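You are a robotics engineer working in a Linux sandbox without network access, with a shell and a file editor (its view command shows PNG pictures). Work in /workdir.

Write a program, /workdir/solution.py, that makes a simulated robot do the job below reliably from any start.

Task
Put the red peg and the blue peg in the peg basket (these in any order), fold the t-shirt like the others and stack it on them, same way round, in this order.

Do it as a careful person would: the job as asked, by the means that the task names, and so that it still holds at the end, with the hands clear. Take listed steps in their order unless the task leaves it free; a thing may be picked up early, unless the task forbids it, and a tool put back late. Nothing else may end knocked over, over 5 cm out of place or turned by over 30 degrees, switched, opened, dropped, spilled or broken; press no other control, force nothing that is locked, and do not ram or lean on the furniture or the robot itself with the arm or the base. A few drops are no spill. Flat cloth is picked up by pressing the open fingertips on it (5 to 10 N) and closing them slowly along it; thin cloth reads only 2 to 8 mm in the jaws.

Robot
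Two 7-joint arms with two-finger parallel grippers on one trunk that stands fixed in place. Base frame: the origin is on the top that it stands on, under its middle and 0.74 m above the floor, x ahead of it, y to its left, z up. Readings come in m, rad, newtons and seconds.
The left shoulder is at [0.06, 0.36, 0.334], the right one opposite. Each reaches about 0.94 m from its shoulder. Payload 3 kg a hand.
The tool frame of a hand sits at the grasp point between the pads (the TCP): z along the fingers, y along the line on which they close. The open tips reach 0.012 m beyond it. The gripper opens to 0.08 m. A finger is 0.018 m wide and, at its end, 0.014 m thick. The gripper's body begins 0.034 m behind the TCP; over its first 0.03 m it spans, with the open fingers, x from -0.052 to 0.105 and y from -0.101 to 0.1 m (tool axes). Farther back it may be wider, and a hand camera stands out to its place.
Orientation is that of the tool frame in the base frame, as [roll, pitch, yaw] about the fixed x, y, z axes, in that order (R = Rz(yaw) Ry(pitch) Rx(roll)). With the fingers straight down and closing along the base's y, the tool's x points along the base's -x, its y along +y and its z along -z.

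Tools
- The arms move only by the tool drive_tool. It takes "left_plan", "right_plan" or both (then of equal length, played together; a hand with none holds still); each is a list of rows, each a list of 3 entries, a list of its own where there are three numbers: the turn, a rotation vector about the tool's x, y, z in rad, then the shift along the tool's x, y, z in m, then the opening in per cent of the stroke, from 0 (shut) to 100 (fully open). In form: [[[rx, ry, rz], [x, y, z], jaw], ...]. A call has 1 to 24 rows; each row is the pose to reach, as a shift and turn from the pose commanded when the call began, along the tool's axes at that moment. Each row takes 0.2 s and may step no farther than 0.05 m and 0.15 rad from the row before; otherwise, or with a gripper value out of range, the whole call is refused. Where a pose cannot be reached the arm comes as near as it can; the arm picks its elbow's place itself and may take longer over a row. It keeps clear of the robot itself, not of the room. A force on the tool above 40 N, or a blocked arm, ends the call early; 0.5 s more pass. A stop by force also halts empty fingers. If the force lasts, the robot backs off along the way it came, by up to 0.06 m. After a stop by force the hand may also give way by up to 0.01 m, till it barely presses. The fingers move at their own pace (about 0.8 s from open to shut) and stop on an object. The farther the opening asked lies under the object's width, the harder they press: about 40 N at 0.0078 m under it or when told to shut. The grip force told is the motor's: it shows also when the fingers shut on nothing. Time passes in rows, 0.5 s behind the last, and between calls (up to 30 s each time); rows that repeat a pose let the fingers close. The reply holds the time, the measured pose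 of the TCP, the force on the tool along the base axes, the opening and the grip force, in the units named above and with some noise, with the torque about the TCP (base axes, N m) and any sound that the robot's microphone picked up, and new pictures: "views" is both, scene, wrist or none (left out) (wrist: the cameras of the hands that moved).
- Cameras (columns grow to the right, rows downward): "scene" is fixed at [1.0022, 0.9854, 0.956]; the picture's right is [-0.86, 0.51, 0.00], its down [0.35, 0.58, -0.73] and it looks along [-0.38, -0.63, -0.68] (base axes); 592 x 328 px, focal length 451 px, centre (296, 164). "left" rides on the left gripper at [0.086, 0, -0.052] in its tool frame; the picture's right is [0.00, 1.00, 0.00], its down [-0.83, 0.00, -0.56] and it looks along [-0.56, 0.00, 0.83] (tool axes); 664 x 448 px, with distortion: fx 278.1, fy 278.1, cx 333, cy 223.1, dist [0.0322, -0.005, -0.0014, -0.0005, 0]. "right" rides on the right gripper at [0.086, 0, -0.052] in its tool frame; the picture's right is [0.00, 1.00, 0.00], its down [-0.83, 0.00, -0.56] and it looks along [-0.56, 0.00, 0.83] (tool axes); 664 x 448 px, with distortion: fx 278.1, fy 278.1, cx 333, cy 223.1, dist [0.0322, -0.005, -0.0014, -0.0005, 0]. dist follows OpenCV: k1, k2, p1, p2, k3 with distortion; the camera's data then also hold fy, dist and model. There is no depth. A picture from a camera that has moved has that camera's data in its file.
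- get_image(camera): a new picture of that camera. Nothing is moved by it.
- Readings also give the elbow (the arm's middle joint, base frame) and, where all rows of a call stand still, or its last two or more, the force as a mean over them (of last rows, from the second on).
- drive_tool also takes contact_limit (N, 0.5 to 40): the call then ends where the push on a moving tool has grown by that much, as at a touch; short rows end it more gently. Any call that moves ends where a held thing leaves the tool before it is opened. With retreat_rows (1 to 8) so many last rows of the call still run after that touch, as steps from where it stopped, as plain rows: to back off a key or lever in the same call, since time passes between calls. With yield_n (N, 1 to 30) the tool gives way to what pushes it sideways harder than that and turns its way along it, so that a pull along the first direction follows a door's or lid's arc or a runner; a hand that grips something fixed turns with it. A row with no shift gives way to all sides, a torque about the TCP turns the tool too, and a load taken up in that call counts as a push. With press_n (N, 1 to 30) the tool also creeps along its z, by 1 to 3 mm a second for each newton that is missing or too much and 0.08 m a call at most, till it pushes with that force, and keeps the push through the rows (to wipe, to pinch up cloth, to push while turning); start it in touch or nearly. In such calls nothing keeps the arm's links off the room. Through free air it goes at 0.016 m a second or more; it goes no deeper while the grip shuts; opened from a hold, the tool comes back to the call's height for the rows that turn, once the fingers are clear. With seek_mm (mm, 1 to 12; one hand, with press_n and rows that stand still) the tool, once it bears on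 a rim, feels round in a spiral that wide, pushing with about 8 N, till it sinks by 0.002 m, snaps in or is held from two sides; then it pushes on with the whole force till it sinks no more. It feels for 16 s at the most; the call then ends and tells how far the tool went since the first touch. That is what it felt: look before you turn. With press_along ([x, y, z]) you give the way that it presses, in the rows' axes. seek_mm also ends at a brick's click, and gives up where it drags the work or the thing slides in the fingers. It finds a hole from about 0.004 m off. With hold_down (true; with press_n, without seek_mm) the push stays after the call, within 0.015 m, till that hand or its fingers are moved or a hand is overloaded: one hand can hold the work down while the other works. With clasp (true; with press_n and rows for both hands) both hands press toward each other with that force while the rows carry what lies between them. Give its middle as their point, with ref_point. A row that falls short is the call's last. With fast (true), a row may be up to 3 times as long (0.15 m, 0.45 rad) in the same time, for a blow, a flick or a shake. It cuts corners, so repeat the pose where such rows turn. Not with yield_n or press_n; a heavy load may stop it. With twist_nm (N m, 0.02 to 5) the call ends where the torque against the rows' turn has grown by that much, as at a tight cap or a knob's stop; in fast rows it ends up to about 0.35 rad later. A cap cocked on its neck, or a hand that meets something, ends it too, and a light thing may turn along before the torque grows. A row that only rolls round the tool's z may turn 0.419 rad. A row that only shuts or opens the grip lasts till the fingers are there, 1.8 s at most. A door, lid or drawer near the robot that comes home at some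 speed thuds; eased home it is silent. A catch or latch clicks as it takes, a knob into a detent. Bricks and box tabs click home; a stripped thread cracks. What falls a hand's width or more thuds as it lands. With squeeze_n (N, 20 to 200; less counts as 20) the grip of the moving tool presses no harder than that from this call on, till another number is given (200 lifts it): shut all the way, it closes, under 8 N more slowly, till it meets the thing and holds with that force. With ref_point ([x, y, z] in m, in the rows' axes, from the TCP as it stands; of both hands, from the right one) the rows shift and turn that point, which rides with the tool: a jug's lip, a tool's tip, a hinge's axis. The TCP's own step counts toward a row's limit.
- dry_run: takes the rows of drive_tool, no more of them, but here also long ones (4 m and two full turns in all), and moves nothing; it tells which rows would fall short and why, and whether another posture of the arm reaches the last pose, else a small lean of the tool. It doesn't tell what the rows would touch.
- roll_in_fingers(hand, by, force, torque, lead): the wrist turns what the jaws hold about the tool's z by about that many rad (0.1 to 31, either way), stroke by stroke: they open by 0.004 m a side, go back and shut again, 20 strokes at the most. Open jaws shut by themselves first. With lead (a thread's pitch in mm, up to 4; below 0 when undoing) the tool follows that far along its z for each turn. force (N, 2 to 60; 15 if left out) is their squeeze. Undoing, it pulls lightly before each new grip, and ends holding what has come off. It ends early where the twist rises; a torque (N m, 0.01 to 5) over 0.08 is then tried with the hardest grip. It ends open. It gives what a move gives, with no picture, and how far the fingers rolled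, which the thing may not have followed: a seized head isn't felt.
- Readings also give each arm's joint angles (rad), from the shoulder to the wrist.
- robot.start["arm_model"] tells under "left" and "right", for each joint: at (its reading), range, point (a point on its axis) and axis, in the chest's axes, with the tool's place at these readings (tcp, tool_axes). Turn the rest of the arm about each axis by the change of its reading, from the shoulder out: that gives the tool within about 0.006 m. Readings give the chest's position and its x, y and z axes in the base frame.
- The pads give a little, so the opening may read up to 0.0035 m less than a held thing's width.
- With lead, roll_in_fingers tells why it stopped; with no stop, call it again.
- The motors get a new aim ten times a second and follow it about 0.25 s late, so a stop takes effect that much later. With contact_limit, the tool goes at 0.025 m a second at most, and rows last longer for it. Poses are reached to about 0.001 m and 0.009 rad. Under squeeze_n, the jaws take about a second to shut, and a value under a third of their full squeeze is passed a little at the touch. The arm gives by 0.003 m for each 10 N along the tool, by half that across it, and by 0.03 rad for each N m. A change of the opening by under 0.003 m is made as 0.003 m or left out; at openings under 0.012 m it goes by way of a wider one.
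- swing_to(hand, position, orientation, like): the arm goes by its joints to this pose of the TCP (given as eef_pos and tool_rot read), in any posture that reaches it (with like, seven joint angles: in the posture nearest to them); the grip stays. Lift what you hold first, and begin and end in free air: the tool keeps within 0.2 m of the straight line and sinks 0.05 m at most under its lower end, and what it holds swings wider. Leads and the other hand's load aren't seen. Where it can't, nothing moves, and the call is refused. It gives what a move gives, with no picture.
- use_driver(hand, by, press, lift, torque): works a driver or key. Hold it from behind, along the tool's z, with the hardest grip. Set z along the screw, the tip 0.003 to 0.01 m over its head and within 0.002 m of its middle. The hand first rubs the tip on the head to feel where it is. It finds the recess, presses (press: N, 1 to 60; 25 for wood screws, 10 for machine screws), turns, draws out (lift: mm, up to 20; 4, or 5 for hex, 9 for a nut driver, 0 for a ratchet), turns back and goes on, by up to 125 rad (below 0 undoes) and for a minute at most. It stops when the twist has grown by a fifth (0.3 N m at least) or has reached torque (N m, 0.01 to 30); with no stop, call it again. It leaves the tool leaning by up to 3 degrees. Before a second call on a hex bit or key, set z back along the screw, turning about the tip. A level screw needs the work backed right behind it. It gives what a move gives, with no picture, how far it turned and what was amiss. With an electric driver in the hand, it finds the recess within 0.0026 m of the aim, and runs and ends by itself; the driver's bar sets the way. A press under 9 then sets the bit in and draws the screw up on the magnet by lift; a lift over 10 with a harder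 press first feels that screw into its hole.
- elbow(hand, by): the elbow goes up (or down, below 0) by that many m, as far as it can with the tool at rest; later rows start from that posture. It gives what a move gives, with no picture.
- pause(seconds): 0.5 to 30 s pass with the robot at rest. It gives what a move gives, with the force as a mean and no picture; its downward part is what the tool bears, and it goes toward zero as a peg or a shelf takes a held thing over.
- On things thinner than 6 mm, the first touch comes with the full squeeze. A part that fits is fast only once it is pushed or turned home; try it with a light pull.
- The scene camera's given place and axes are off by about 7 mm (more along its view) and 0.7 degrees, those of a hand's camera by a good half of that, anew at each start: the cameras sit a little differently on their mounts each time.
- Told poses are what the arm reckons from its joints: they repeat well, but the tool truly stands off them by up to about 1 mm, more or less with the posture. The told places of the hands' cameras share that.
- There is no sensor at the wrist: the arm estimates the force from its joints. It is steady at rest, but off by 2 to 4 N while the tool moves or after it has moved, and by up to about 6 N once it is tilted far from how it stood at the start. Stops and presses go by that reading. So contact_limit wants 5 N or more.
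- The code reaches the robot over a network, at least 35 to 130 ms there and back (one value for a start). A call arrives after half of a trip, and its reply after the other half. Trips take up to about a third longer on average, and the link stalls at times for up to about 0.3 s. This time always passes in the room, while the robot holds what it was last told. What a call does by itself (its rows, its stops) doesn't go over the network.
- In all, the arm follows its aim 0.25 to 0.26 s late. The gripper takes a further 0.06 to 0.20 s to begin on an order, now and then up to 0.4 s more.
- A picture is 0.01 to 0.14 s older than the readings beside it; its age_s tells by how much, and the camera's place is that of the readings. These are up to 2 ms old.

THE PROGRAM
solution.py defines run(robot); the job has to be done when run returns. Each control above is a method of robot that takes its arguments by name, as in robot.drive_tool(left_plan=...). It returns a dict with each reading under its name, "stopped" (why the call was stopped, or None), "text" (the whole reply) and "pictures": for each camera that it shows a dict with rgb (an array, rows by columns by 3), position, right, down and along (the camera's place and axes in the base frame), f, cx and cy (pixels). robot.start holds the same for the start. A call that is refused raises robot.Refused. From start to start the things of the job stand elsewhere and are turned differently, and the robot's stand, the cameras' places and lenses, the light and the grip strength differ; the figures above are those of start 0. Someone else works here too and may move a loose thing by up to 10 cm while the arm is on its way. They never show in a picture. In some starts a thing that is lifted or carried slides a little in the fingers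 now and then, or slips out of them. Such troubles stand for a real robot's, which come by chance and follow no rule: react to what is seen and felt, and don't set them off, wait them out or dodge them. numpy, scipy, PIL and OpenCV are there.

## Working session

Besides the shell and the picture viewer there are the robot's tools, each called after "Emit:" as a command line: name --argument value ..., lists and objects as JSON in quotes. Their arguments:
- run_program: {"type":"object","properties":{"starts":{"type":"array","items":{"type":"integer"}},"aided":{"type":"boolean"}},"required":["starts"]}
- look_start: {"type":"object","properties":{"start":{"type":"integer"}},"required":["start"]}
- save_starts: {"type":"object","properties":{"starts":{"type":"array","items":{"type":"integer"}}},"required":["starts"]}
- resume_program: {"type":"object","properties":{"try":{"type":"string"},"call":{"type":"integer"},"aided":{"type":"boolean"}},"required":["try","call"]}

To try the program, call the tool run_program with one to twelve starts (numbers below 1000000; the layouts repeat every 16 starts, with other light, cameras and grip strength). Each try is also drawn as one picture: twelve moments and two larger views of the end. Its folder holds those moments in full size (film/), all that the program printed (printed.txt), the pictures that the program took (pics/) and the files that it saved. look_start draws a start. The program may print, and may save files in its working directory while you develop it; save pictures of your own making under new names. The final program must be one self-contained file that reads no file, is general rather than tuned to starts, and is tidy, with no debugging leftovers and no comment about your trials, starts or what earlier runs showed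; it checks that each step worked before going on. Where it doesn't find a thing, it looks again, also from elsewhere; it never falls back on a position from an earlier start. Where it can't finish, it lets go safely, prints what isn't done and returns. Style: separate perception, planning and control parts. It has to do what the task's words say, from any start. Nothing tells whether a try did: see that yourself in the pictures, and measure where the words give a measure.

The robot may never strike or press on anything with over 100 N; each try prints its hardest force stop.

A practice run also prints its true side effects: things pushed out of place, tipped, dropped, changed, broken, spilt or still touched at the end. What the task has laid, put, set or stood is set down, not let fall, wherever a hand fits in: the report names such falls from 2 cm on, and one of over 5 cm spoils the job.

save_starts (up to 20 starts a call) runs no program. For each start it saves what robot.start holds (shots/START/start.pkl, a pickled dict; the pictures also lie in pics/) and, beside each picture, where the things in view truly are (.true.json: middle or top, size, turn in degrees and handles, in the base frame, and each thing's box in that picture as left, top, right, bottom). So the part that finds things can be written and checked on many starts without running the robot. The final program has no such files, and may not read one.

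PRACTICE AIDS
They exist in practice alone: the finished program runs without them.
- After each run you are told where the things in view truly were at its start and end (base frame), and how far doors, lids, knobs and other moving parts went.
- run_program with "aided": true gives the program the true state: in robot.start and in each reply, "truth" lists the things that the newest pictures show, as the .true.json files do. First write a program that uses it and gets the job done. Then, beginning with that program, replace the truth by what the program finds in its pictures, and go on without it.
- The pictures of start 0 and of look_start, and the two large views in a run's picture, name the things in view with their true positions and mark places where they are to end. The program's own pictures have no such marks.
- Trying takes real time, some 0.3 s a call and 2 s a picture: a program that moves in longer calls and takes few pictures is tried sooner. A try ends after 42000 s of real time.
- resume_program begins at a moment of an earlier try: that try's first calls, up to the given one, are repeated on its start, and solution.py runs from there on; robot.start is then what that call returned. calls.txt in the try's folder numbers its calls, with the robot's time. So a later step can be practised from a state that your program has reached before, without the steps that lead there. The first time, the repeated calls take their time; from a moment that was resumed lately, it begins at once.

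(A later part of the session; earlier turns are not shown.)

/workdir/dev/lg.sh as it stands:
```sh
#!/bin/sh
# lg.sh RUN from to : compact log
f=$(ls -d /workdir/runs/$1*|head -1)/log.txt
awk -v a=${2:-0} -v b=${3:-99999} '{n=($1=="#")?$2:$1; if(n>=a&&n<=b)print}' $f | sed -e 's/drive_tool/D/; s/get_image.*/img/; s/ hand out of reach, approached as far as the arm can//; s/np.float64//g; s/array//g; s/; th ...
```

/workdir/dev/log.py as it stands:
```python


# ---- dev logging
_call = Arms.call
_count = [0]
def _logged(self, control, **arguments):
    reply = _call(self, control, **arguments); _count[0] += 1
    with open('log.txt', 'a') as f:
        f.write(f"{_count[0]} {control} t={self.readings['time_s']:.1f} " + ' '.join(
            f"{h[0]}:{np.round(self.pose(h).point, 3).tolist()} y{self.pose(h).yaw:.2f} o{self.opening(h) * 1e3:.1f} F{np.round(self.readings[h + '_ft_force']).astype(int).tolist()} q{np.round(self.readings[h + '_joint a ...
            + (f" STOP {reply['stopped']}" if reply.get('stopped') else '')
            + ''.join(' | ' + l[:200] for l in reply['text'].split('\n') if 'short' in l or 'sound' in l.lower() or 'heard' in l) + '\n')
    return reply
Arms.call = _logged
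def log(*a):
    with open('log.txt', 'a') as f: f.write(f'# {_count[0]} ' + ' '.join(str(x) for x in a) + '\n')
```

Emit:
resume_program --try "010_start10" --call 7

```text
start 10: the program ran to its end; ended at 347 s after 127 calls; force stops 0; side effects: none; picture: runs/024_start10/film.png
truly, at the start (base frame, m): red peg middle [0.763, 0.289, 0.018], turned 29.0 degrees; peg basket top [0.708, 0.425, 0.015], turned -146.0 degrees; blue peg middle [0.813, 0.323, 0.018], turned 38.0 degrees; yellow t-shirt middle [0.446, 0.119, 0.035], its own corners (two of the hem, then the upper outer ends) [[0.5, 0.059, 0.002], [0.434, 0.1, 0.001], [0.504, 0.201, 0.001], [0.438, 0.025, 0.003]], the middle of its top edge [0.419, 0.221, 0.002], 17% lying open; peg basket middle [0.708, 0.425, 0.033], turned -146.0 degrees
truly, at the end (base frame, m): red peg middle [0.763, 0.289, 0.018], turned 29.0 degrees; peg basket top [0.708, 0.425, 0.015], turned -146.0 degrees; blue peg middle [0.813, 0.323, 0.018], turned 38.0 degrees; yellow t-shirt middle [0.521, 0.681, 0.034], its own corners (two of the hem, then the upper outer ends) [[0.563, 0.746, 0.002], [0.538, 0.69, 0.031], [0.459, 0.706, 0.001], [0.588, 0.682, 0.005]], the middle of its top edge [0.432, 0.657, 0.002], 15% lying open
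truly, parts that move: second window handle turns from 0 (shut) to 90 (open) degrees: 0 at the start, 0 to 0 on the way, 0 at the end
0.036 -0.26 63 [[0.75, 0.0], [0.75, 0.0]] mast [0.34, 0.226, 0.21, 0.07] -0.1/0.3 0.1/0.2 0.1/0.2 -1.5>-1.5/0.3 -1.4>-1.3/0.4 FAIL a hand fell short of its goal
0.06 -0.24 105 [[0.35, 0.7], [0.35, 0.5]] mast [0.25, 0.106, 0.2, 0.066] -0.3/0.3 -0.0/0.1 -0.1/0.2 SHORT -0.2/0.3 -0.2/0.2 end [[2.9,-1.5,-1.8,1.9],[-0.9,0.1,1.3,2.9]]
0.036 -0.245 85 [[0.55, 0.4], [0.55, 0.65]] mast [0.28, 0.145, 0.22, 0.066] -0.4/0.3 -0.1/0.2 -0.1/0.2 -0.7/0.3 -0.7>-0.3/0.2>0.2 FAIL a hand fell short of its goal
0.12 -0.27 67 [[0.4, 0.0], [0.4, 0.0]] mast [0.34, 0.267, 0.2, 0.077] -0.2/0.3 0.0/0.2 0.0/0.3 -1.4>-1.4/0.3>0.3 -1.2>-1.1/0.4>0.4 FAIL a hand fell short of its goal
0.11 -0.24 103 [[0.35, 0.65], [0.35, 0.45]] mast [0.29, 0.152, 0.2, 0.068] -0.3/0.3 -0.0/0.2 -0.0/0.2 -0.3/0.3 -0.3/0.2 end [[2.8,-1.4,-1.9,1.9],[0.4,0.1,0.1,2.7]]
0.1 -0.24 80 [[0.35, 0.3], [0.35, 0.6]] mast [0.3, 0.204, 0.23, 0.066] -0.3/0.2 -0.0/0.1 -0.1/0.2 -0.8/0.3>0.3 -0.6>-0.5/0.1>0.1 FAIL a hand fell short of its goal
0.04 -0.28 68 [[0.65, 0.0], [0.65, 0.05]] mast [0.36, 0.217, 0.2, 0.065] -0.3/0.6 -0.0/0.6 -0.1/0.6 -1.5>-1.5/0.6 -1.3>-1.2/0.7>0.3 FAIL a hand fell short of its goal
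0.06 -0.27 90 [[0.35, 0.3], [0.35, 0.25]] mast [0.25, 0.142, 0.21, 0.066] -0.3/0.3 -0.0/0.2 -0.0/0.2 -0.0/0.3 0.1/0.3 FAIL a hand fell short of its goal
0.04 -0.27 105 [[0.35, 0.5], [0.35, -0.0]] mast [0.23, 0.095, 0.16, 0.087] -0.3/0.3 0.0/0.2 -0.0/0.3 0.1/0.3 0.2/0.4 FAIL a hand fell short of its goal
```

```bash
cd /workdir && dev/lg.sh 024 5 13 400 | sed 's/ o[0-9.]* F\[[^]]*\]//g'; grep -n "" runs/024_start10/log.txt | sed -n '105,113p' | cut -d: -f2- | sed 's/ o[0-9.]* F\[[^]]*\]//g; s/ hand out of reach, approached as far as the arm can//' | cut -c1-300
```

```text
5 D t=35.8 l:[0.391,-0.168,0.34] y-2.45 q[0.4,-0.4,0.1,2.4,0.2,1.3,-1.3] r:[0.268,-0.272,0.341] y0.70 q[0.6,-0.1,0.2,2.1,0.1,1.3,-0.7]
6 D t=40.9 l:[0.221,-0.298,0.34] y-3.61 q[2.5,-0.7,-1.5,2.0,-0.2,1.3,-1.7] r:[0.077,-0.225,0.34] y-0.47 q[0.5,-0.5,0.3,2.5,0.4,1.7,0.4]
7 elbow t=41.8 l:[0.221,-0.298,0.34] y-3.61 q[2.5,-0.7,-1.5,2.0,-0.2,1.3,-1.7] r:[0.077,-0.225,0.34] y-0.47 q[0.5,-0.5,0.3,2.5,0.4,1.7,0.4]
8 D t=44.4 l:[0.159,-0.194,0.296] y-3.61 q[2.3,-0.8,-1.4,2.4,-0.1,1.1,-1.7] r:[0.017,-0.121,0.295] y-0.48 q[0.7,-0.5,0.4,2.6,0.6,1.6,0.5]
9 elbow t=45.4 l:[0.159,-0.194,0.296] y-3.61 q[2.3,-0.8,-1.3,2.4,-0.0,1.1,-1.7] r:[0.017,-0.121,0.295] y-0.48 q[0.7,-0.5,0.4,2.6,0.6,1.6,0.5]
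10 D t=47.8 l:[0.104,-0.303,0.172] y-3.62 q[2.9,-1.6,-1.6,2.0,-0.9,1.3,-1.2] r:[-0.047,-0.246,0.155] y-0.46 q[0.5,-0.4,0.2,3.0,0.5,1.3,0.1] | left: row 7 (row 7: joint 1 at its end (1 is at the shoulder); short by 0.025 m and 0.035 rad)
11 D t=51.8 l:[0.434,-0.31,0.437] y-1.73 q[2.9,-0.8,-1.7,1.2,-0.6,2.3,0.1] r:[0.026,-0.636,0.292] y-0.77 q[-0.0,-0.3,-0.1,2.5,-0.1,1.0,-0.1] | left: row 17 (row 17: joint 1 at its end (1 is at the shoulder); short by 0.008 m and 0.052 rad)
12 D t=52.9 l:[0.434,-0.31,0.437] y-1.73 q[2.9,-0.8,-1.7,1.2,-0.7,2.3,0.1] r:[0.029,-0.66,0.3] y-0.78 q[-0.0,-0.3,-0.2,2.5,-0.1,1.0,-0.2]
13 D t=53.9 l:[0.436,-0.309,0.439] y-1.71 q[2.9,-0.9,-1.6,1.2,-0.7,2.3,0.2] r:[0.03,-0.66,0.3] y-0.78 q[-0.0,-0.3,-0.2,2.5,-0.1,1.0,-0.2] | left: row 2 (row 2: joint 1 at its end (1 is at the shoulder); short by 0.013 m and 0.07 rad)
105 drive_tool t=290.2 l:[0.24,-0.22,0.34] y-3.14 q[0.8,-0.3,-0.0,2.4,0.3,1.1,-1.7] r:[0.079,-0.221,0.339] y0.00 q[0.7,-0.6,0.3,2.6,0.2,1.4,0.1]
106 drive_tool t=292.0 l:[0.139,-0.155,0.294] y-3.14 q[0.9,-0.3,0.1,2.5,0.5,1.2,-1.6] r:[-0.019,-0.155,0.296] y0.00 q[0.9,-0.9,0.3,2.9,0.5,1.5,0.1]
107 drive_tool t=296.6 l:[0.14,-0.33,0.12] y-3.14 q[2.9,-1.7,-1.6,2.0,-1.3,1.4,-0.7] r:[-0.022,-0.339,0.109] y0.00 q[-0.5,-0.9,1.4,3.0,1.1,1.3,-1.0] | left: row 9 (row 9: joint 1 at its end (1 is at the shoulder); short by 0.015 m and 0.017 rad)
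108 drive_tool t=300.0 l:[0.436,-0.312,0.436] y-1.69 q[2.8,-0.9,-1.6,1.2,-0.8,2.3,0.2] r:[0.029,-0.661,0.301] y-0.78 q[-1.5,-0.8,1.1,2.4,0.8,1.2,-0.8] | left: row 14 (row 14: joint 1 at its end (1 is at the shoulder); short by 0.034 m and 0.14 rad)
109 drive_tool t=301.0 l:[0.436,-0.312,0.435] y-1.69 q[2.8,-0.9,-1.6,1.2,-0.8,2.3,0.2] r:[0.031,-0.659,0.3] y-0.78 q[-1.5,-0.8,1.1,2.4,0.8,1.2,-0.8]
110 drive_tool t=302.0 l:[0.438,-0.313,0.437] y-1.68 q[2.9,-0.9,-1.6,1.2,-0.8,2.3,0.2] r:[0.031,-0.659,0.3] y-0.78 q[-1.5,-0.8,1.1,2.4,0.8,1.2,-0.8] | left: row 2 (row 2: joint 1 at its end (1 is at the shoulder); short by 0.014 m and 0.052 rad)
111 drive_tool t=303.0 l:[0.438,-0.313,0.437] y-1.68 q[2.9,-0.9,-1.6,1.2,-0.8,2.3,0.2] r:[0.03,-0.66,0.301] y-0.79 q[-1.5,-0.8,1.1,2.4,0.7,1.2,-0.8]
112 swing_to t=307.8 l:[0.46,-0.312,0.458] y-1.57 q[0.4,0.4,0.2,1.1,-0.2,2.2,-0.2] r:[0.03,-0.66,0.3] y-0.79 q[-1.5,-0.8,1.1,2.4,0.7,1.2,-0.8]
113 swing_to t=310.8 l:[0.46,-0.312,0.458] y-1.57 q[0.4,0.4,0.2,1.1,-0.2,2.2,-0.2] r:[0.03,-0.66,0.3] y-0.79 q[-0.1,-0.3,-0.1,2.5,-0.0,1.0,-0.2]
```

```bash
cd /workdir && wc -l src/*.py dev/*.py && cat dev/mk.sh && cat src/c_planning.py
```

```text
    93 src/a_geometry.py
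   305 src/b_perception.py
   308 src/c_planning.py
   170 src/d_control.py
   424 src/e_job.py
   125 dev/base.py
   113 dev/ctl.py
    18 dev/e1.py
    14 dev/e2.py
     9 dev/e3.py
    17 dev/e4.py
    29 dev/e5.py
     9 dev/e6.py
    85 dev/e7.py
    30 dev/e8.py
    16 dev/ends.py
    12 dev/last.py
    19 dev/lib.py
    16 dev/log.py
    51 dev/mock.py
    12 dev/pics.py
    12 dev/pinches.py
    43 dev/r1.py
    21 dev/r2.py
    16 dev/r3.py
    26 dev/r4.py
    18 dev/reach.py
    15 dev/stk.py
    12 dev/strip.py
    14 dev/tops.py
     7 dev/var.py
    47 dev/vis.py
  2106 total
#!/bin/sh
cd /workdir && cat src/*.py dev/log.py "$@" > solution.py
# ======================================================================================
# Planning
# ======================================================================================

TWIST_MIDDLE = {"left": -np.pi / 4, "right": np.pi / 4}
TWIST_RANGE = 2.6
HAND_BODY = np.array([(x, y, -0.036) for x in (-0.035, 0.0, 0.035) for y in np.linspace(-0.101, 0.101, 9)]
                     + [(x, y, -0.034) for x in (-0.052, 0.07, 0.105) for y in (-0.03, 0.03)])
FINGER_BACK = np.array([(x, y, z) for x in (-0.01, 0.01) for y, z in ((0.014, 0.012), (0.03, -0.008), (0.048, -0.024))])


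@dataclass
class Pose:
    """A hand: its TCP, the way its camera looks (yaw), the way its fingers lean, and its opening."""
    point: np.ndarray
    yaw: float
    lean: np.ndarray = field(default_factory=lambda: np.zeros(2))
    jaw: float = OPEN

    @property
    def place(self):
        return self.point[:2]

    def axes(self):
        c, s = direction(self.yaw)
        tilt = Rotation.from_rotvec([self.lean[1], -self.lean[0], 0]).as_matrix()
        return tilt @ np.array([[-c, -s, 0], [-s, c, 0], [0, 0, -1.0]])

    def toward(self, goal, part):
        return Pose(self.point + (goal.point - self.point) * part, self.yaw + (goal.yaw - self.yaw) * part,
                    self.lean + (goal.lean - self.lean) * part, goal.jaw)

    def gap_to(self, other):
        return norm(other.point - self.point) + 0.1 * abs(other.yaw - self.yaw)

    def but(self, **changes):
        return replace(self, **changes)

    def at_height(self, z):
        return self.but(point=at(self.point, z))

    def above(self, z):
        return self.at_height(max(z, self.point[2]))

    def shifted(self, way, dz=0.0):
        return self.but(point=self.point + at(way, dz))


def hand_underside(jaw):
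    """Points of the hand that may meet something first, in the tool's axes."""
    finger = FINGER_BACK + [0, jaw / 2, 0]
    return np.vstack([HAND_BODY, finger, finger * [1, -1, 1]])


def within_workspace(hand, place):
    """Whether the arm works at this place with its elbow up and clear of the mast at the origin."""
    shoulder = SHOULDER[hand][:2]
    way, radius = unit(place - shoulder), norm(place - shoulder)
    nearest = shoulder + np.clip(-shoulder @ way, 0, radius) * way
    return radius > 0.31 and norm(nearest) > 0.125


def azimuth(hand, place):
    return heading(place[:2] - SHOULDER[hand][:2])


def easy_yaw(hand, place):
    """The yaw that puts the wrist's last joint in the middle of its range."""
    return azimuth(hand, place) + TWIST_MIDDLE[hand]


def unwrapped(hand, place, yaw):
    return easy_yaw(hand, place) + wrap(yaw - easy_yaw(hand, place))


def stretch(hand, pose):
    """The distance from shoulder to wrist that a pose asks for."""
    fingers = pose.axes()[:, 2]
    offset = pose.point - 0.21 * fingers - SHOULDER[hand]
    depth = offset @ fingers
    return float(np.hypot(norm(offset - depth * fingers) - 0.088, depth))


def leaned(pose, way, leans, suits):
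    """The pose with the first of these further leans that suits, or else with the last."""
    poses = [pose.but(lean=pose.lean + lean * way) for lean in leans]
    return next(filter(suits, poses), poses[-1])


def reaching(hand, point, yaw, jaw=0.0):
    """A pose in the air that leans outward no more than the arm's length asks."""
    middle = easy_yaw(hand, point)
    upright = Pose(point, float(np.clip(yaw, middle - TWIST_RANGE, middle + TWIST_RANGE)), jaw=jaw)
    return leaned(upright, direction(azimuth(hand, point)), np.arange(0, 1.3, 0.02), lambda pose: stretch(hand, pose) <= 0.68)


def mast_gap(pose):
    return np.linalg.norm((pose.point + HAND_BODY @ pose.axes().T)[:, :2], axis=1).min()


def viewpoint(place, height, yaw=-np.pi / 2):
    """The pose in which the hand's camera looks straight down on a place."""
    pose = Pose(np.zeros(3), yaw, -0.597 * direction(yaw))
    return pose.but(point=at(place, height) - pose.axes() @ [0.086, 0, -0.052])


SURVEY = viewpoint(vec(0.46, -0.27), 0.55)
RIGHT_REST = Pose(vec(0.03, -0.66, 0.3), -np.pi / 4)
HOMES = {"left": (SURVEY, [0.5, 0.4, 0.0, 1.1, 0.0, 2.2, 0.0]),
         "right": (RIGHT_REST, [0.0, -0.3, 0.0, 2.5, 0.0, 1.0, 0.0])}
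PILE_VIEWS = [viewpoint(vec(0.14, -0.25), 0.45), viewpoint(vec(0.2, -0.3), 0.55), viewpoint(vec(0.08, -0.3), 0.4)]
TRAY_VIEWS = [viewpoint(vec(0.76, -0.26), 0.33), viewpoint(vec(0.7, -0.3), 0.48), viewpoint(vec(0.7, -0.05), 0.45)]
TURNED_VIEWS = [viewpoint(vec(0.66, -0.2), 0.52, 0.6), viewpoint(vec(0.76, -0.22), 0.26, 0.7)]
SHIRT_VIEWS = [viewpoint(vec(0.5, -0.12), 0.6), viewpoint(vec(0.3, -0.3), 0.58)]
LONG_LAY = [vec(0.38, -0.34, 0.58), vec(0.7, 0.035, 0.06), vec(0.73, 0.07, 0.035)]
SHORT_LAY = [vec(0.4, -0.31, 0.46), vec(0.6, -0.085, 0.07), vec(0.63, -0.05, 0.035)]
HEM_LINE = -0.445
ASKEW, SPLAY = -0.95, 0.25
FOLD_END = -0.114


@dataclass
class Room:
    """What stands on the table and is to be kept clear of."""
    pile: Frame
    basket: np.ndarray

    @property
    def middle(self):
        """The u at which the shirt is spread, between the pile and the basket."""
        pile_end = self.pile.corners(FOLDED_LENGTH, FOLDED_WIDTH)[:, 0].max()
        return float(np.clip(pile_end + 0.23, 0.45, 0.47))

    def clearance(self, pose):
        """How far the hand stays above the pile, the basket and the robot's own feet."""
        points = pose.point + hand_underside(pose.jaw) @ pose.axes().T
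        places = points[:, :2]
        tops = np.where(self.pile.encloses(places, FOLDED_LENGTH + 0.024, FOLDED_WIDTH + 0.024), PILE_TOP, -1.0)
        tops[np.linalg.norm(places - self.basket, axis=1) < BASKET_RADIUS + 0.012] = BASKET_RIM
        tops[np.linalg.norm(places, axis=1) < 0.075] = 1.0
        tops[np.linalg.norm(places - SHOULDER["left"][:2], axis=1) < 0.13] = 1.0
        return float((points[:, 2] - tops).min())

    def on_board(self, pose):
        tips = pose.place + np.outer([-1, 1], perp(direction(pose.yaw))) * (pose.jaw / 2 + 0.014)
        return self.pile.encloses(tips, BOARD_LENGTH + 0.02, BOARD_WIDTH + 0.02).any()

    def pinch_pose(self, hand, place, closing, jaw, yaw_near=None, freedom=np.pi / 2):
        """A pose with both fingertips on the table, closing as nearly along `closing` as reach and room allow."""
        if not within_workspace(hand, place):
            return None
        easy = easy_yaw(hand, place)
        yaw_near = easy if yaw_near is None else yaw_near
        twist_range = TWIST_RANGE if norm(place - SHOULDER[hand][:2]) > 0.4 else 1.7
        options = []
        for turn, side in itertools.product(np.linspace(-freedom, freedom, 9), (-np.pi / 2, np.pi / 2)):
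            yaw = unwrapped(hand, place, heading(closing) + side + turn)
            if abs(yaw - easy) < twist_range:
                cost = 2 * abs(turn) + 0.3 * abs(yaw - yaw_near) + 1.5 * self.on_board(Pose(at(place, 0), yaw, jaw=jaw))
                options += [(cost + 2 * abs(tilt) + 4 * abs(roll), yaw, tilt, roll)
                            for tilt in np.linspace(-0.6, 0.6, 25) for roll in (0.0, -0.06, 0.06, -0.12, 0.12)]
        for _, yaw, tilt, roll in sorted(options):
            pose = Pose(at(place, 0.0125 * np.cos(tilt) + 0.007 * abs(np.sin(tilt)) + 0.01 * abs(roll)), yaw,
                        tilt * direction(yaw) + roll * perp(direction(yaw)), jaw)
            if stretch(hand, pose) < 0.705 and self.clearance(pose) > 0.003:
                return pose
        return None

    def tip_grip(self, hand, shirt, tip, bite, turn=0.0):
        """A pinch at a corner of the outline, for a hand that is to turn by `turn` afterwards."""
        inward = shirt.inward(tip)
        place = np.maximum(tip + bite * inward, vec(-1, FRONT_EDGE + 0.012))
        return self.pinch_pose(hand, place, perp(inward), 0.055, easy_yaw(hand, place) - turn / 2)

    def tip_grips(self, shirt, tips, bite):
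        return share_out(tips, lambda hand, tip, turn: self.tip_grip(hand, shirt, tip, bite, turn))

    def corner_grip(self, hand, place, closing, turn):
        return self.pinch_pose(hand, place, closing, 0.045, azimuth(hand, place) + 0.3 - turn / 2, 0.8)

    def hem_grips(self, shirt, hem):
        sides = shirt.sides(hem, 0.015, 0.04) + vec(0.014, -0.014)
        corners = [hem.place(shirt.extent(hem, b - 0.008, b + 0.008)[0] + 0.008, b) for b in sides]
        return share_out(corners, lambda hand, place, turn: self.corner_grip(hand, place, hem.along, turn))


def share_out(places, grip_at):
    """Grips of the two hands at two places, shared so that the arms get there; None if they cannot."""
    for left, right in sorted(itertools.permutations(places), key=lambda pair: (pair[1] - pair[0]) @ vec(1, 0.6)):
        angle = heading(left - right)
        if -1.05 < angle < 2.0:
            grips = {"left": grip_at("left", left, -angle), "right": grip_at("right", right, -angle)}
            if all(grips.values()):
                return grips
    return None


def line_of(grips):
    """Middle, heading (from the right hand to the left) and length of the line between two grips."""
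    across = grips["left"].place - grips["right"].place
    return grips["right"].place + across / 2, heading(across), norm(across)


def carry_line(grips, stations):
    """Paths on which two hands keep their distance through stations of (u, v, z, heading)."""
    middle, start, span = line_of(grips)
    stations = np.array([(*middle, 0.06, start), *stations], float)
    steps = [stations[0]]
    for here, there in zip(stations, stations[1:]):
        count = int(abs(there[3] - here[3]) / 0.4) + 1
        steps += [here + (there - here) * (k + 1) / count for k in range(count)]
    return {hand: [reaching(hand, at(step[:2] + sign * span / 2 * direction(step[3]), step[2]),
                            grips[hand].yaw + step[3] - start) for step in steps]
            for hand, sign in zip(HANDS, (1, -1))}


def side_fold(room, shirt, hem, side, hands):
    """Grips at the cuff (left hand) and the hem's corner (right hand), and how far each is laid over."""
    out = side * hem.across
    a, b = hem.local(shirt.border)
    cuff = shirt.border[np.argmax(np.where((a > 0.26) & (a < 0.4), side * b - 0.4 * np.abs(a - 0.325), -1))]
    corner = hem.place(0.024, shirt.sides(hem, 0.012, 0.035)[(side + 1) // 2])
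    grips, travels = {}, {}
    for hand, edge, line in (("left", cuff, 0.105), ("right", corner, 0.101)):
        if hand in hands:
            grip = room.pinch_pose(hand, edge - 0.004 * out, out, 0.028, freedom=0.5)
            if grip is None or norm(grip.lean) > 0.3:
                grip = room.pinch_pose(hand, edge - 0.01 * out, hem.along, 0.03, freedom=0.8)
            if grip is None:
                return None, None
            bite = grip.jaw / 2 * abs(perp(direction(grip.yaw)) @ out) + 0.009 * abs(direction(grip.yaw) @ out)
            grips[hand] = grip
            travels[hand] = -out * (2 * ((grip.place - hem.origin) @ out - line) - bite - 0.015)
            log('side', side, hand, np.round(hem.local(edge), 3), round(grip.yaw, 2), grip.lean.round(2), travels[hand].round(3))  #DEV
    return grips, travels


def half_fold(room, strip, frame):
    """Grips at both corners of the strip's hem, and how far they are laid over to end under the collar."""
    sides = strip.sides(frame, 0.015, 0.05)
    sideways = (strip.sides(frame, 0.33, 0.41).mean() - sides.mean()) * frame.across
    collar = strip.extent(frame, -0.07, 0.07)[1]
    reach = max(np.ptp(sides) / 2 - 0.022, 0.075)
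    grips, travels = {}, {}
    for hand, b, yaw in (("right", sides.mean() - reach, 0.0), ("left", sides.mean() + reach, -np.pi)):
        a = strip.extent(frame, b - 0.008, b + 0.008)[0] + 0.006
        grips[hand] = room.pinch_pose(hand, frame.place(a, b), frame.along, 0.04, yaw, 0.2)
        travels[hand] = (collar - 0.06 - a) * frame.along + sideways
    return grips, travels


def fold_arc(grip, travel, rise, end_height, count):
    """The path on which a pinched edge is laid over by `travel`."""
    angles = np.linspace(0, np.pi, count + 1)[1:]
    heights = grip.point[2] + (end_height - grip.point[2]) * angles / np.pi + rise * norm(travel) / 2 * np.sin(angles)
    return [grip.but(point=at(grip.place + travel * (1 - np.cos(angle)) / 2, z), jaw=0.0)
            for angle, z in zip(angles, heights)]


def pair_at(middle, angle, span, z, splay=0.0, lean=(0.0, 0.0), jaw=0.0):
    """Both hands, their cameras outward, at the ends of a line that heads from the right one to the left."""
    way = direction(angle)
    return {"left": Pose(at(middle + span / 2 * way, z), angle - np.pi, vec(*lean) - splay * way, jaw),
            "right": Pose(at(middle - span / 2 * way, z), angle, vec(*lean) + splay * way, jaw)}


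def paths_through(pairs):
    return {hand: [pair[hand] for pair in pairs] for hand in HANDS}


def fold_ends(bundle, frame):
    """The places to pinch at both ends of the bundle's fold, the one on the frame's left first."""
    fold = bundle.extent(frame, -0.05, 0.05)[0]
    sides = bundle.sides(frame, fold + 0.025, fold + 0.07)
    reach = max(np.ptp(sides) / 2 - 0.025, 0.075)
    return [frame.place(bundle.extent(frame, b - 0.008, b + 0.008)[0] + 0.005, b)
            for b in (sides.mean() - reach, sides.mean() + reach)]


def pinch_pair(right, left, along, splay):
    """Grips at the edge of a thick layer, leaning so that the outer fingers reach the table."""
    return pair_at((left + right) / 2, heading(left - right), norm(left - right), 0.015 + 0.006 * splay, splay,
                   0.13 * along, 0.04)


def way_to_pile(pile, grips, along):
    """The legs on which two hands lift the bundle by its fold, turn it, and lay it on the pile collar first.

    The pile stands close to the right arm's foot and to the mast, so the hands lean away from these.
    """
    middle, angle, span = line_of(grips)
    level, back = pile.angle - np.pi / 2, 0.4 * pile.along
    last = pair_at(pile.place(FOLD_END, 0), level, span, 0.073, lean=back)["right"]
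    aside = leaned(last, -pile.across, np.arange(0.35, 0.76, 0.05), lambda pose: stretch("right", pose) > 0.22).lean - back

    def over(a, z, b=0.0, lean=aside):
        pair, leans = pair_at(pile.place(a, b), level, span, z, lean=lean), np.arange(0, 0.8, 0.05)
        return {"left": leaned(pair["left"], pile.along, leans, lambda pose: stretch("left", pose) > 0.38),
                "right": leaned(pair["right"], pile.along, leans, lambda pose: mast_gap(pose) > 0.065)}

    return [[pair_at(middle + 0.02 * along, angle - 0.1, span, 0.08, SPLAY),
             pair_at(middle + 0.06 * along, 1.7, span, 0.2, SPLAY), pair_at(vec(0.44, -0.24), 1.3, span, 0.32, SPLAY / 2)],
            [pair_at(vec(0.33, -0.22), 0.7, span, 0.34, lean=aside / 3)],
            [over(0.05, 0.34, 0.1, 0.8 * aside)],
            [over(0.115, 0.33), over(0.115, 0.295)],
            [over(0.02, 0.2), over(-0.07, 0.11, lean=aside + back / 2), over(FOLD_END, 0.073, lean=aside + back)]]
```

```bash
cd /workdir && cat src/a_geometry.py && cat src/d_control.py
```

```text
"""Put two pegs in their basket, fold a t-shirt and stack it on the folded ones.

Everything is reckoned in the table frame: u runs along the table's front edge from the pile to
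the peg tray, v from that edge toward the robot, z up from the table top.
"""
import contextlib
import itertools
from dataclasses import dataclass, field, replace

import cv2
import numpy as np
from scipy import ndimage, optimize, signal
from scipy.spatial.transform import Rotation

# ======================================================================================
# Geometry and sizes (m, rad)
# ======================================================================================

BASE_TO_TABLE = Rotation.from_euler("z", -np.pi / 4).as_matrix()
HANDS = ("left", "right")
SHOULDER = {"left": BASE_TO_TABLE @ [0.06, 0.36, 0.334], "right": BASE_TO_TABLE @ [0.06, -0.36, 0.334]}
FRONT_EDGE = -0.46
OPEN = 0.08

HEM_WIDTH, SHIRT_LENGTH = 0.345, 0.465
FOLDED_WIDTH, FOLDED_LENGTH = 0.215, 0.244
PILE_TOP = 0.051
BOARD_WIDTH, BOARD_LENGTH = 0.25, 0.3
PRINT_FROM_COLLAR = 0.188
BASKET_RADIUS, BASKET_RIM, BASKET_FLOOR = 0.057, 0.056, 0.015
PEG_MIDDLE = 0.019


def vec(*values):
    return np.array(values, float)


def at(place, z):
    return vec(place[0], place[1], z)


def norm(vector):
    return float(np.linalg.norm(vector))


def unit(vector):
    return np.asarray(vector, float) / (norm(vector) + 1e-12)


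def heading(vector):
    return float(np.arctan2(vector[1], vector[0]))


def direction(angle):
    return vec(np.cos(angle), np.sin(angle))


def perp(vector):
    return vec(-vector[1], vector[0])


def wrap(angle):
    return (angle + np.pi) % (2 * np.pi) - np.pi


@dataclass
class Frame:
    """Level axes of a garment: a runs toward the collar, b to the right of that."""
    origin: np.ndarray
    angle: float

    @property
    def along(self):
        return direction(self.angle)

    @property
    def across(self):
        return -perp(self.along)

    def place(self, a, b):
        return self.origin + np.multiply.outer(a, self.along) + np.multiply.outer(b, self.across)

    def local(self, places):
        return (places - self.origin) @ self.along, (places - self.origin) @ self.across

    def encloses(self, places, length, width):
        a, b = self.local(places)
        return (np.abs(a) < length / 2) & (np.abs(b) < width / 2)

    def corners(self, length, width):
        return self.place(vec(-1, -1, 1, 1) * length / 2, vec(-1, 1, 1, -1) * width / 2)


# ======================================================================================
# Control
# ======================================================================================

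class Setback(Exception):
    """A step did not work out; the things have to be looked at anew."""


class Crowded(Setback):
    """A move ended early because one arm had to make way for the other."""


class Arms:
    """The robot's two hands, driven in the table frame."""

    def __init__(self, robot):
        self.robot = robot
        self.readings = dict(robot.start)
        self.jaw = {hand: 0.0 if self.readings[hand + "_finger_force"] > 5 else min(OPEN, self.opening(hand))
                    for hand in HANDS}
        self.mount = np.zeros(6)

    def call(self, control, **arguments):
        try:
            reply = getattr(self.robot, control)(**arguments)
        except self.robot.Refused as refusal:
            raise Setback(f"{control} was refused: {refusal}")
        self.readings.update(reply)
        return reply

    def opening(self, hand):
        return self.readings[hand + "_opening"]

    def push(self, hand):
        """The upward force on the hand."""
        return self.readings[hand + "_ft_force"][2]

    def holds(self, hand):
        return self.jaw[hand] == 0 and 0.0006 < self.opening(hand) < 0.035

    def pose(self, hand):
        point = BASE_TO_TABLE @ self.readings[hand + "_eef_pos"]
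        axes = BASE_TO_TABLE @ Rotation.from_euler("xyz", self.readings[hand + "_tool_rot"]).as_matrix()
        lean = unit(axes[:2, 2]) * np.arccos(np.clip(-axes[2, 2], -1, 1))
        upright_x = Rotation.from_rotvec([-lean[1], lean[0], 0]).apply(axes[:, 0])
        return Pose(point, unwrapped(hand, point, heading(-upright_x)), lean, self.jaw[hand])

    def play(self, rows, **options):
        """Drive the hands through equally long lists of poses, one pose a row."""
        total = len(next(iter(rows.values())))
        size = int(np.ceil(total / np.ceil(total / 24)))
        for first in range(0, total, size):
            plans = {}
            for hand, poses in rows.items():
                origin = poses[first - 1] if first else self.pose(hand)
                back = origin.axes().T
                plans[hand + "_plan"] = [[Rotation.from_matrix(back @ pose.axes()).as_rotvec().tolist(),
                                          (back @ (pose.point - origin.point)).tolist(),
                                          float(np.clip(100 * pose.jaw / OPEN, 0, 100))]
                                         for pose in poses[first:first + size]]
                self.jaw[hand] = poses[first:first + size][-1].jaw
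            reply = self.call("drive_tool", **plans, **options)
            short = max(norm(self.pose(hand).point - poses[first:first + size][-1].point) for hand, poses in rows.items())
            if reply["stopped"] or short > 0.025:
                crowded = "other arm" in (reply["stopped"] or reply["text"])
                raise (Crowded if crowded else Setback)(reply["stopped"] or "a hand fell short of its goal")

    def move(self, paths, step=0.046, tries=3, **options):
        """Drive the hands together in straight lines through their lists of poses."""
        here = {hand: self.pose(hand) for hand in paths}
        rows = {hand: [] for hand in paths}
        for leg in range(max(map(len, paths.values()))):
            there = {hand: path[min(leg, len(path) - 1)] for hand, path in paths.items()}
            count = int(np.ceil(max(max(norm(there[hand].point - here[hand].point) / step,
                                        np.hypot(there[hand].yaw - here[hand].yaw,
                                                 norm(there[hand].lean - here[hand].lean)) / 0.13)
                                    for hand in paths) + 1e-6))
            for hand in paths:
                rows[hand] += [here[hand].toward(there[hand], (k + 1) / count) for k in range(count)]
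            here = there
        try:
            self.play(rows, **options)
        except Crowded:
            if tries == 1:
                raise
            gaps = sum(np.array([self.pose(hand).gap_to(pose) for pose in poses]) for hand, poses in rows.items())
            self.move({hand: poses[np.argmin(gaps):] for hand, poses in rows.items()}, step, tries - 1, **options)

    def grip(self, hands, jaw, **options):
        self.play({hand: [self.pose(hand).but(jaw=jaw)] for hand in hands}, **options)

    def pinch(self, grips, hover=0.14):
        """Press the open fingertips on the cloth and close them; fails if a hand comes up empty."""
        if not grips or not all(grips.values()):
            raise Setback("the cloth is out of reach")
        self.move({hand: [self.pose(hand).above(hover), grip.at_height(hover), grip.shifted((0, 0), 0.03)]
                   for hand, grip in grips.items()})
        unloaded = {hand: self.push(hand) for hand in grips}
        for margin in (0.012, 0.007, 0.003, 0.0):
            sinking = {hand: [grip.shifted((0, 0), margin)] for hand, grip in grips.items()
                       if self.push(hand) - unloaded[hand] < 6}
            if sinking:
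                self.move(sinking, step=0.007)
        for _ in range(2):
            try:
                self.grip(grips, 0.0)
                break
            except Setback:
                continue
        self.check_hold(grips)

    def check_hold(self, hands):
        for hand in hands:
            if not self.holds(hand):
                raise Setback(f"the {hand} hand holds nothing")

    def carry(self, paths, **options):
        self.move(paths, **options)
        self.check_hold(paths)

    def go_home(self):
        """Both hands rise and go to their resting poses, the arms to their upright postures."""
        try:
            self.move({hand: [self.pose(hand).above(0.14), HOMES[hand][0]] for hand in HANDS})
        except Setback:
            for hand in ("right", "left", "right"):
                self.free(hand)
        for hand in HANDS:
            joints = self.readings[hand + "_joint angles"]
            if max(abs(joints[2]), abs(joints[4])) > 0.6 or norm(self.pose(hand).point - HOMES[hand][0].point) > 0.03:
                self.swing_home(hand)

    def free(self, hand):
        """Bring one hand home on its own, as far as it gets, by way of where its arm has most room."""
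        pose = self.pose(hand)
        radius = norm(pose.place - SHOULDER[hand][:2])
        roomy = pose.shifted((np.clip(radius, 0.4, 0.7) - radius) * direction(azimuth(hand, pose.place)))
        with contextlib.suppress(Setback):
            self.move({hand: [roomy.above(0.2), HOMES[hand][0]]})

    def raise_elbows(self):
        """Bring back up an elbow that has drifted sideways, with the hand at rest."""
        for hand in HANDS:
            if abs(self.readings[hand + "_joint angles"][2]) > 0.6:
                with contextlib.suppress(Setback):
                    self.call("elbow", hand=hand, by=0.2)

    def swing_home(self, hand):
        pose, upright = HOMES[hand]
        self.call("swing_to", hand=hand, position=(BASE_TO_TABLE.T @ pose.point).tolist(), like=upright,
                  orientation=Rotation.from_matrix(BASE_TO_TABLE.T @ pose.axes()).as_euler("xyz").tolist())

    def touch_down(self, hand, pose):
        """Go slowly to a pose; tells whether the hand got there without meeting anything."""
        try:
            self.move({hand: [pose]}, step=0.01, contact_limit=10)
        except Setback:
            return False
        return True

    def picture(self):
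        """A new picture of the left hand's camera."""
        return remounted(self.call("get_image", camera="left")["pictures"]["left"], self.mount)

    def look_from(self, pose):
        with contextlib.suppress(Crowded):
            self.move({"left": [self.pose("left").above(0.16), pose]}, tries=1)
        return self.picture()
```

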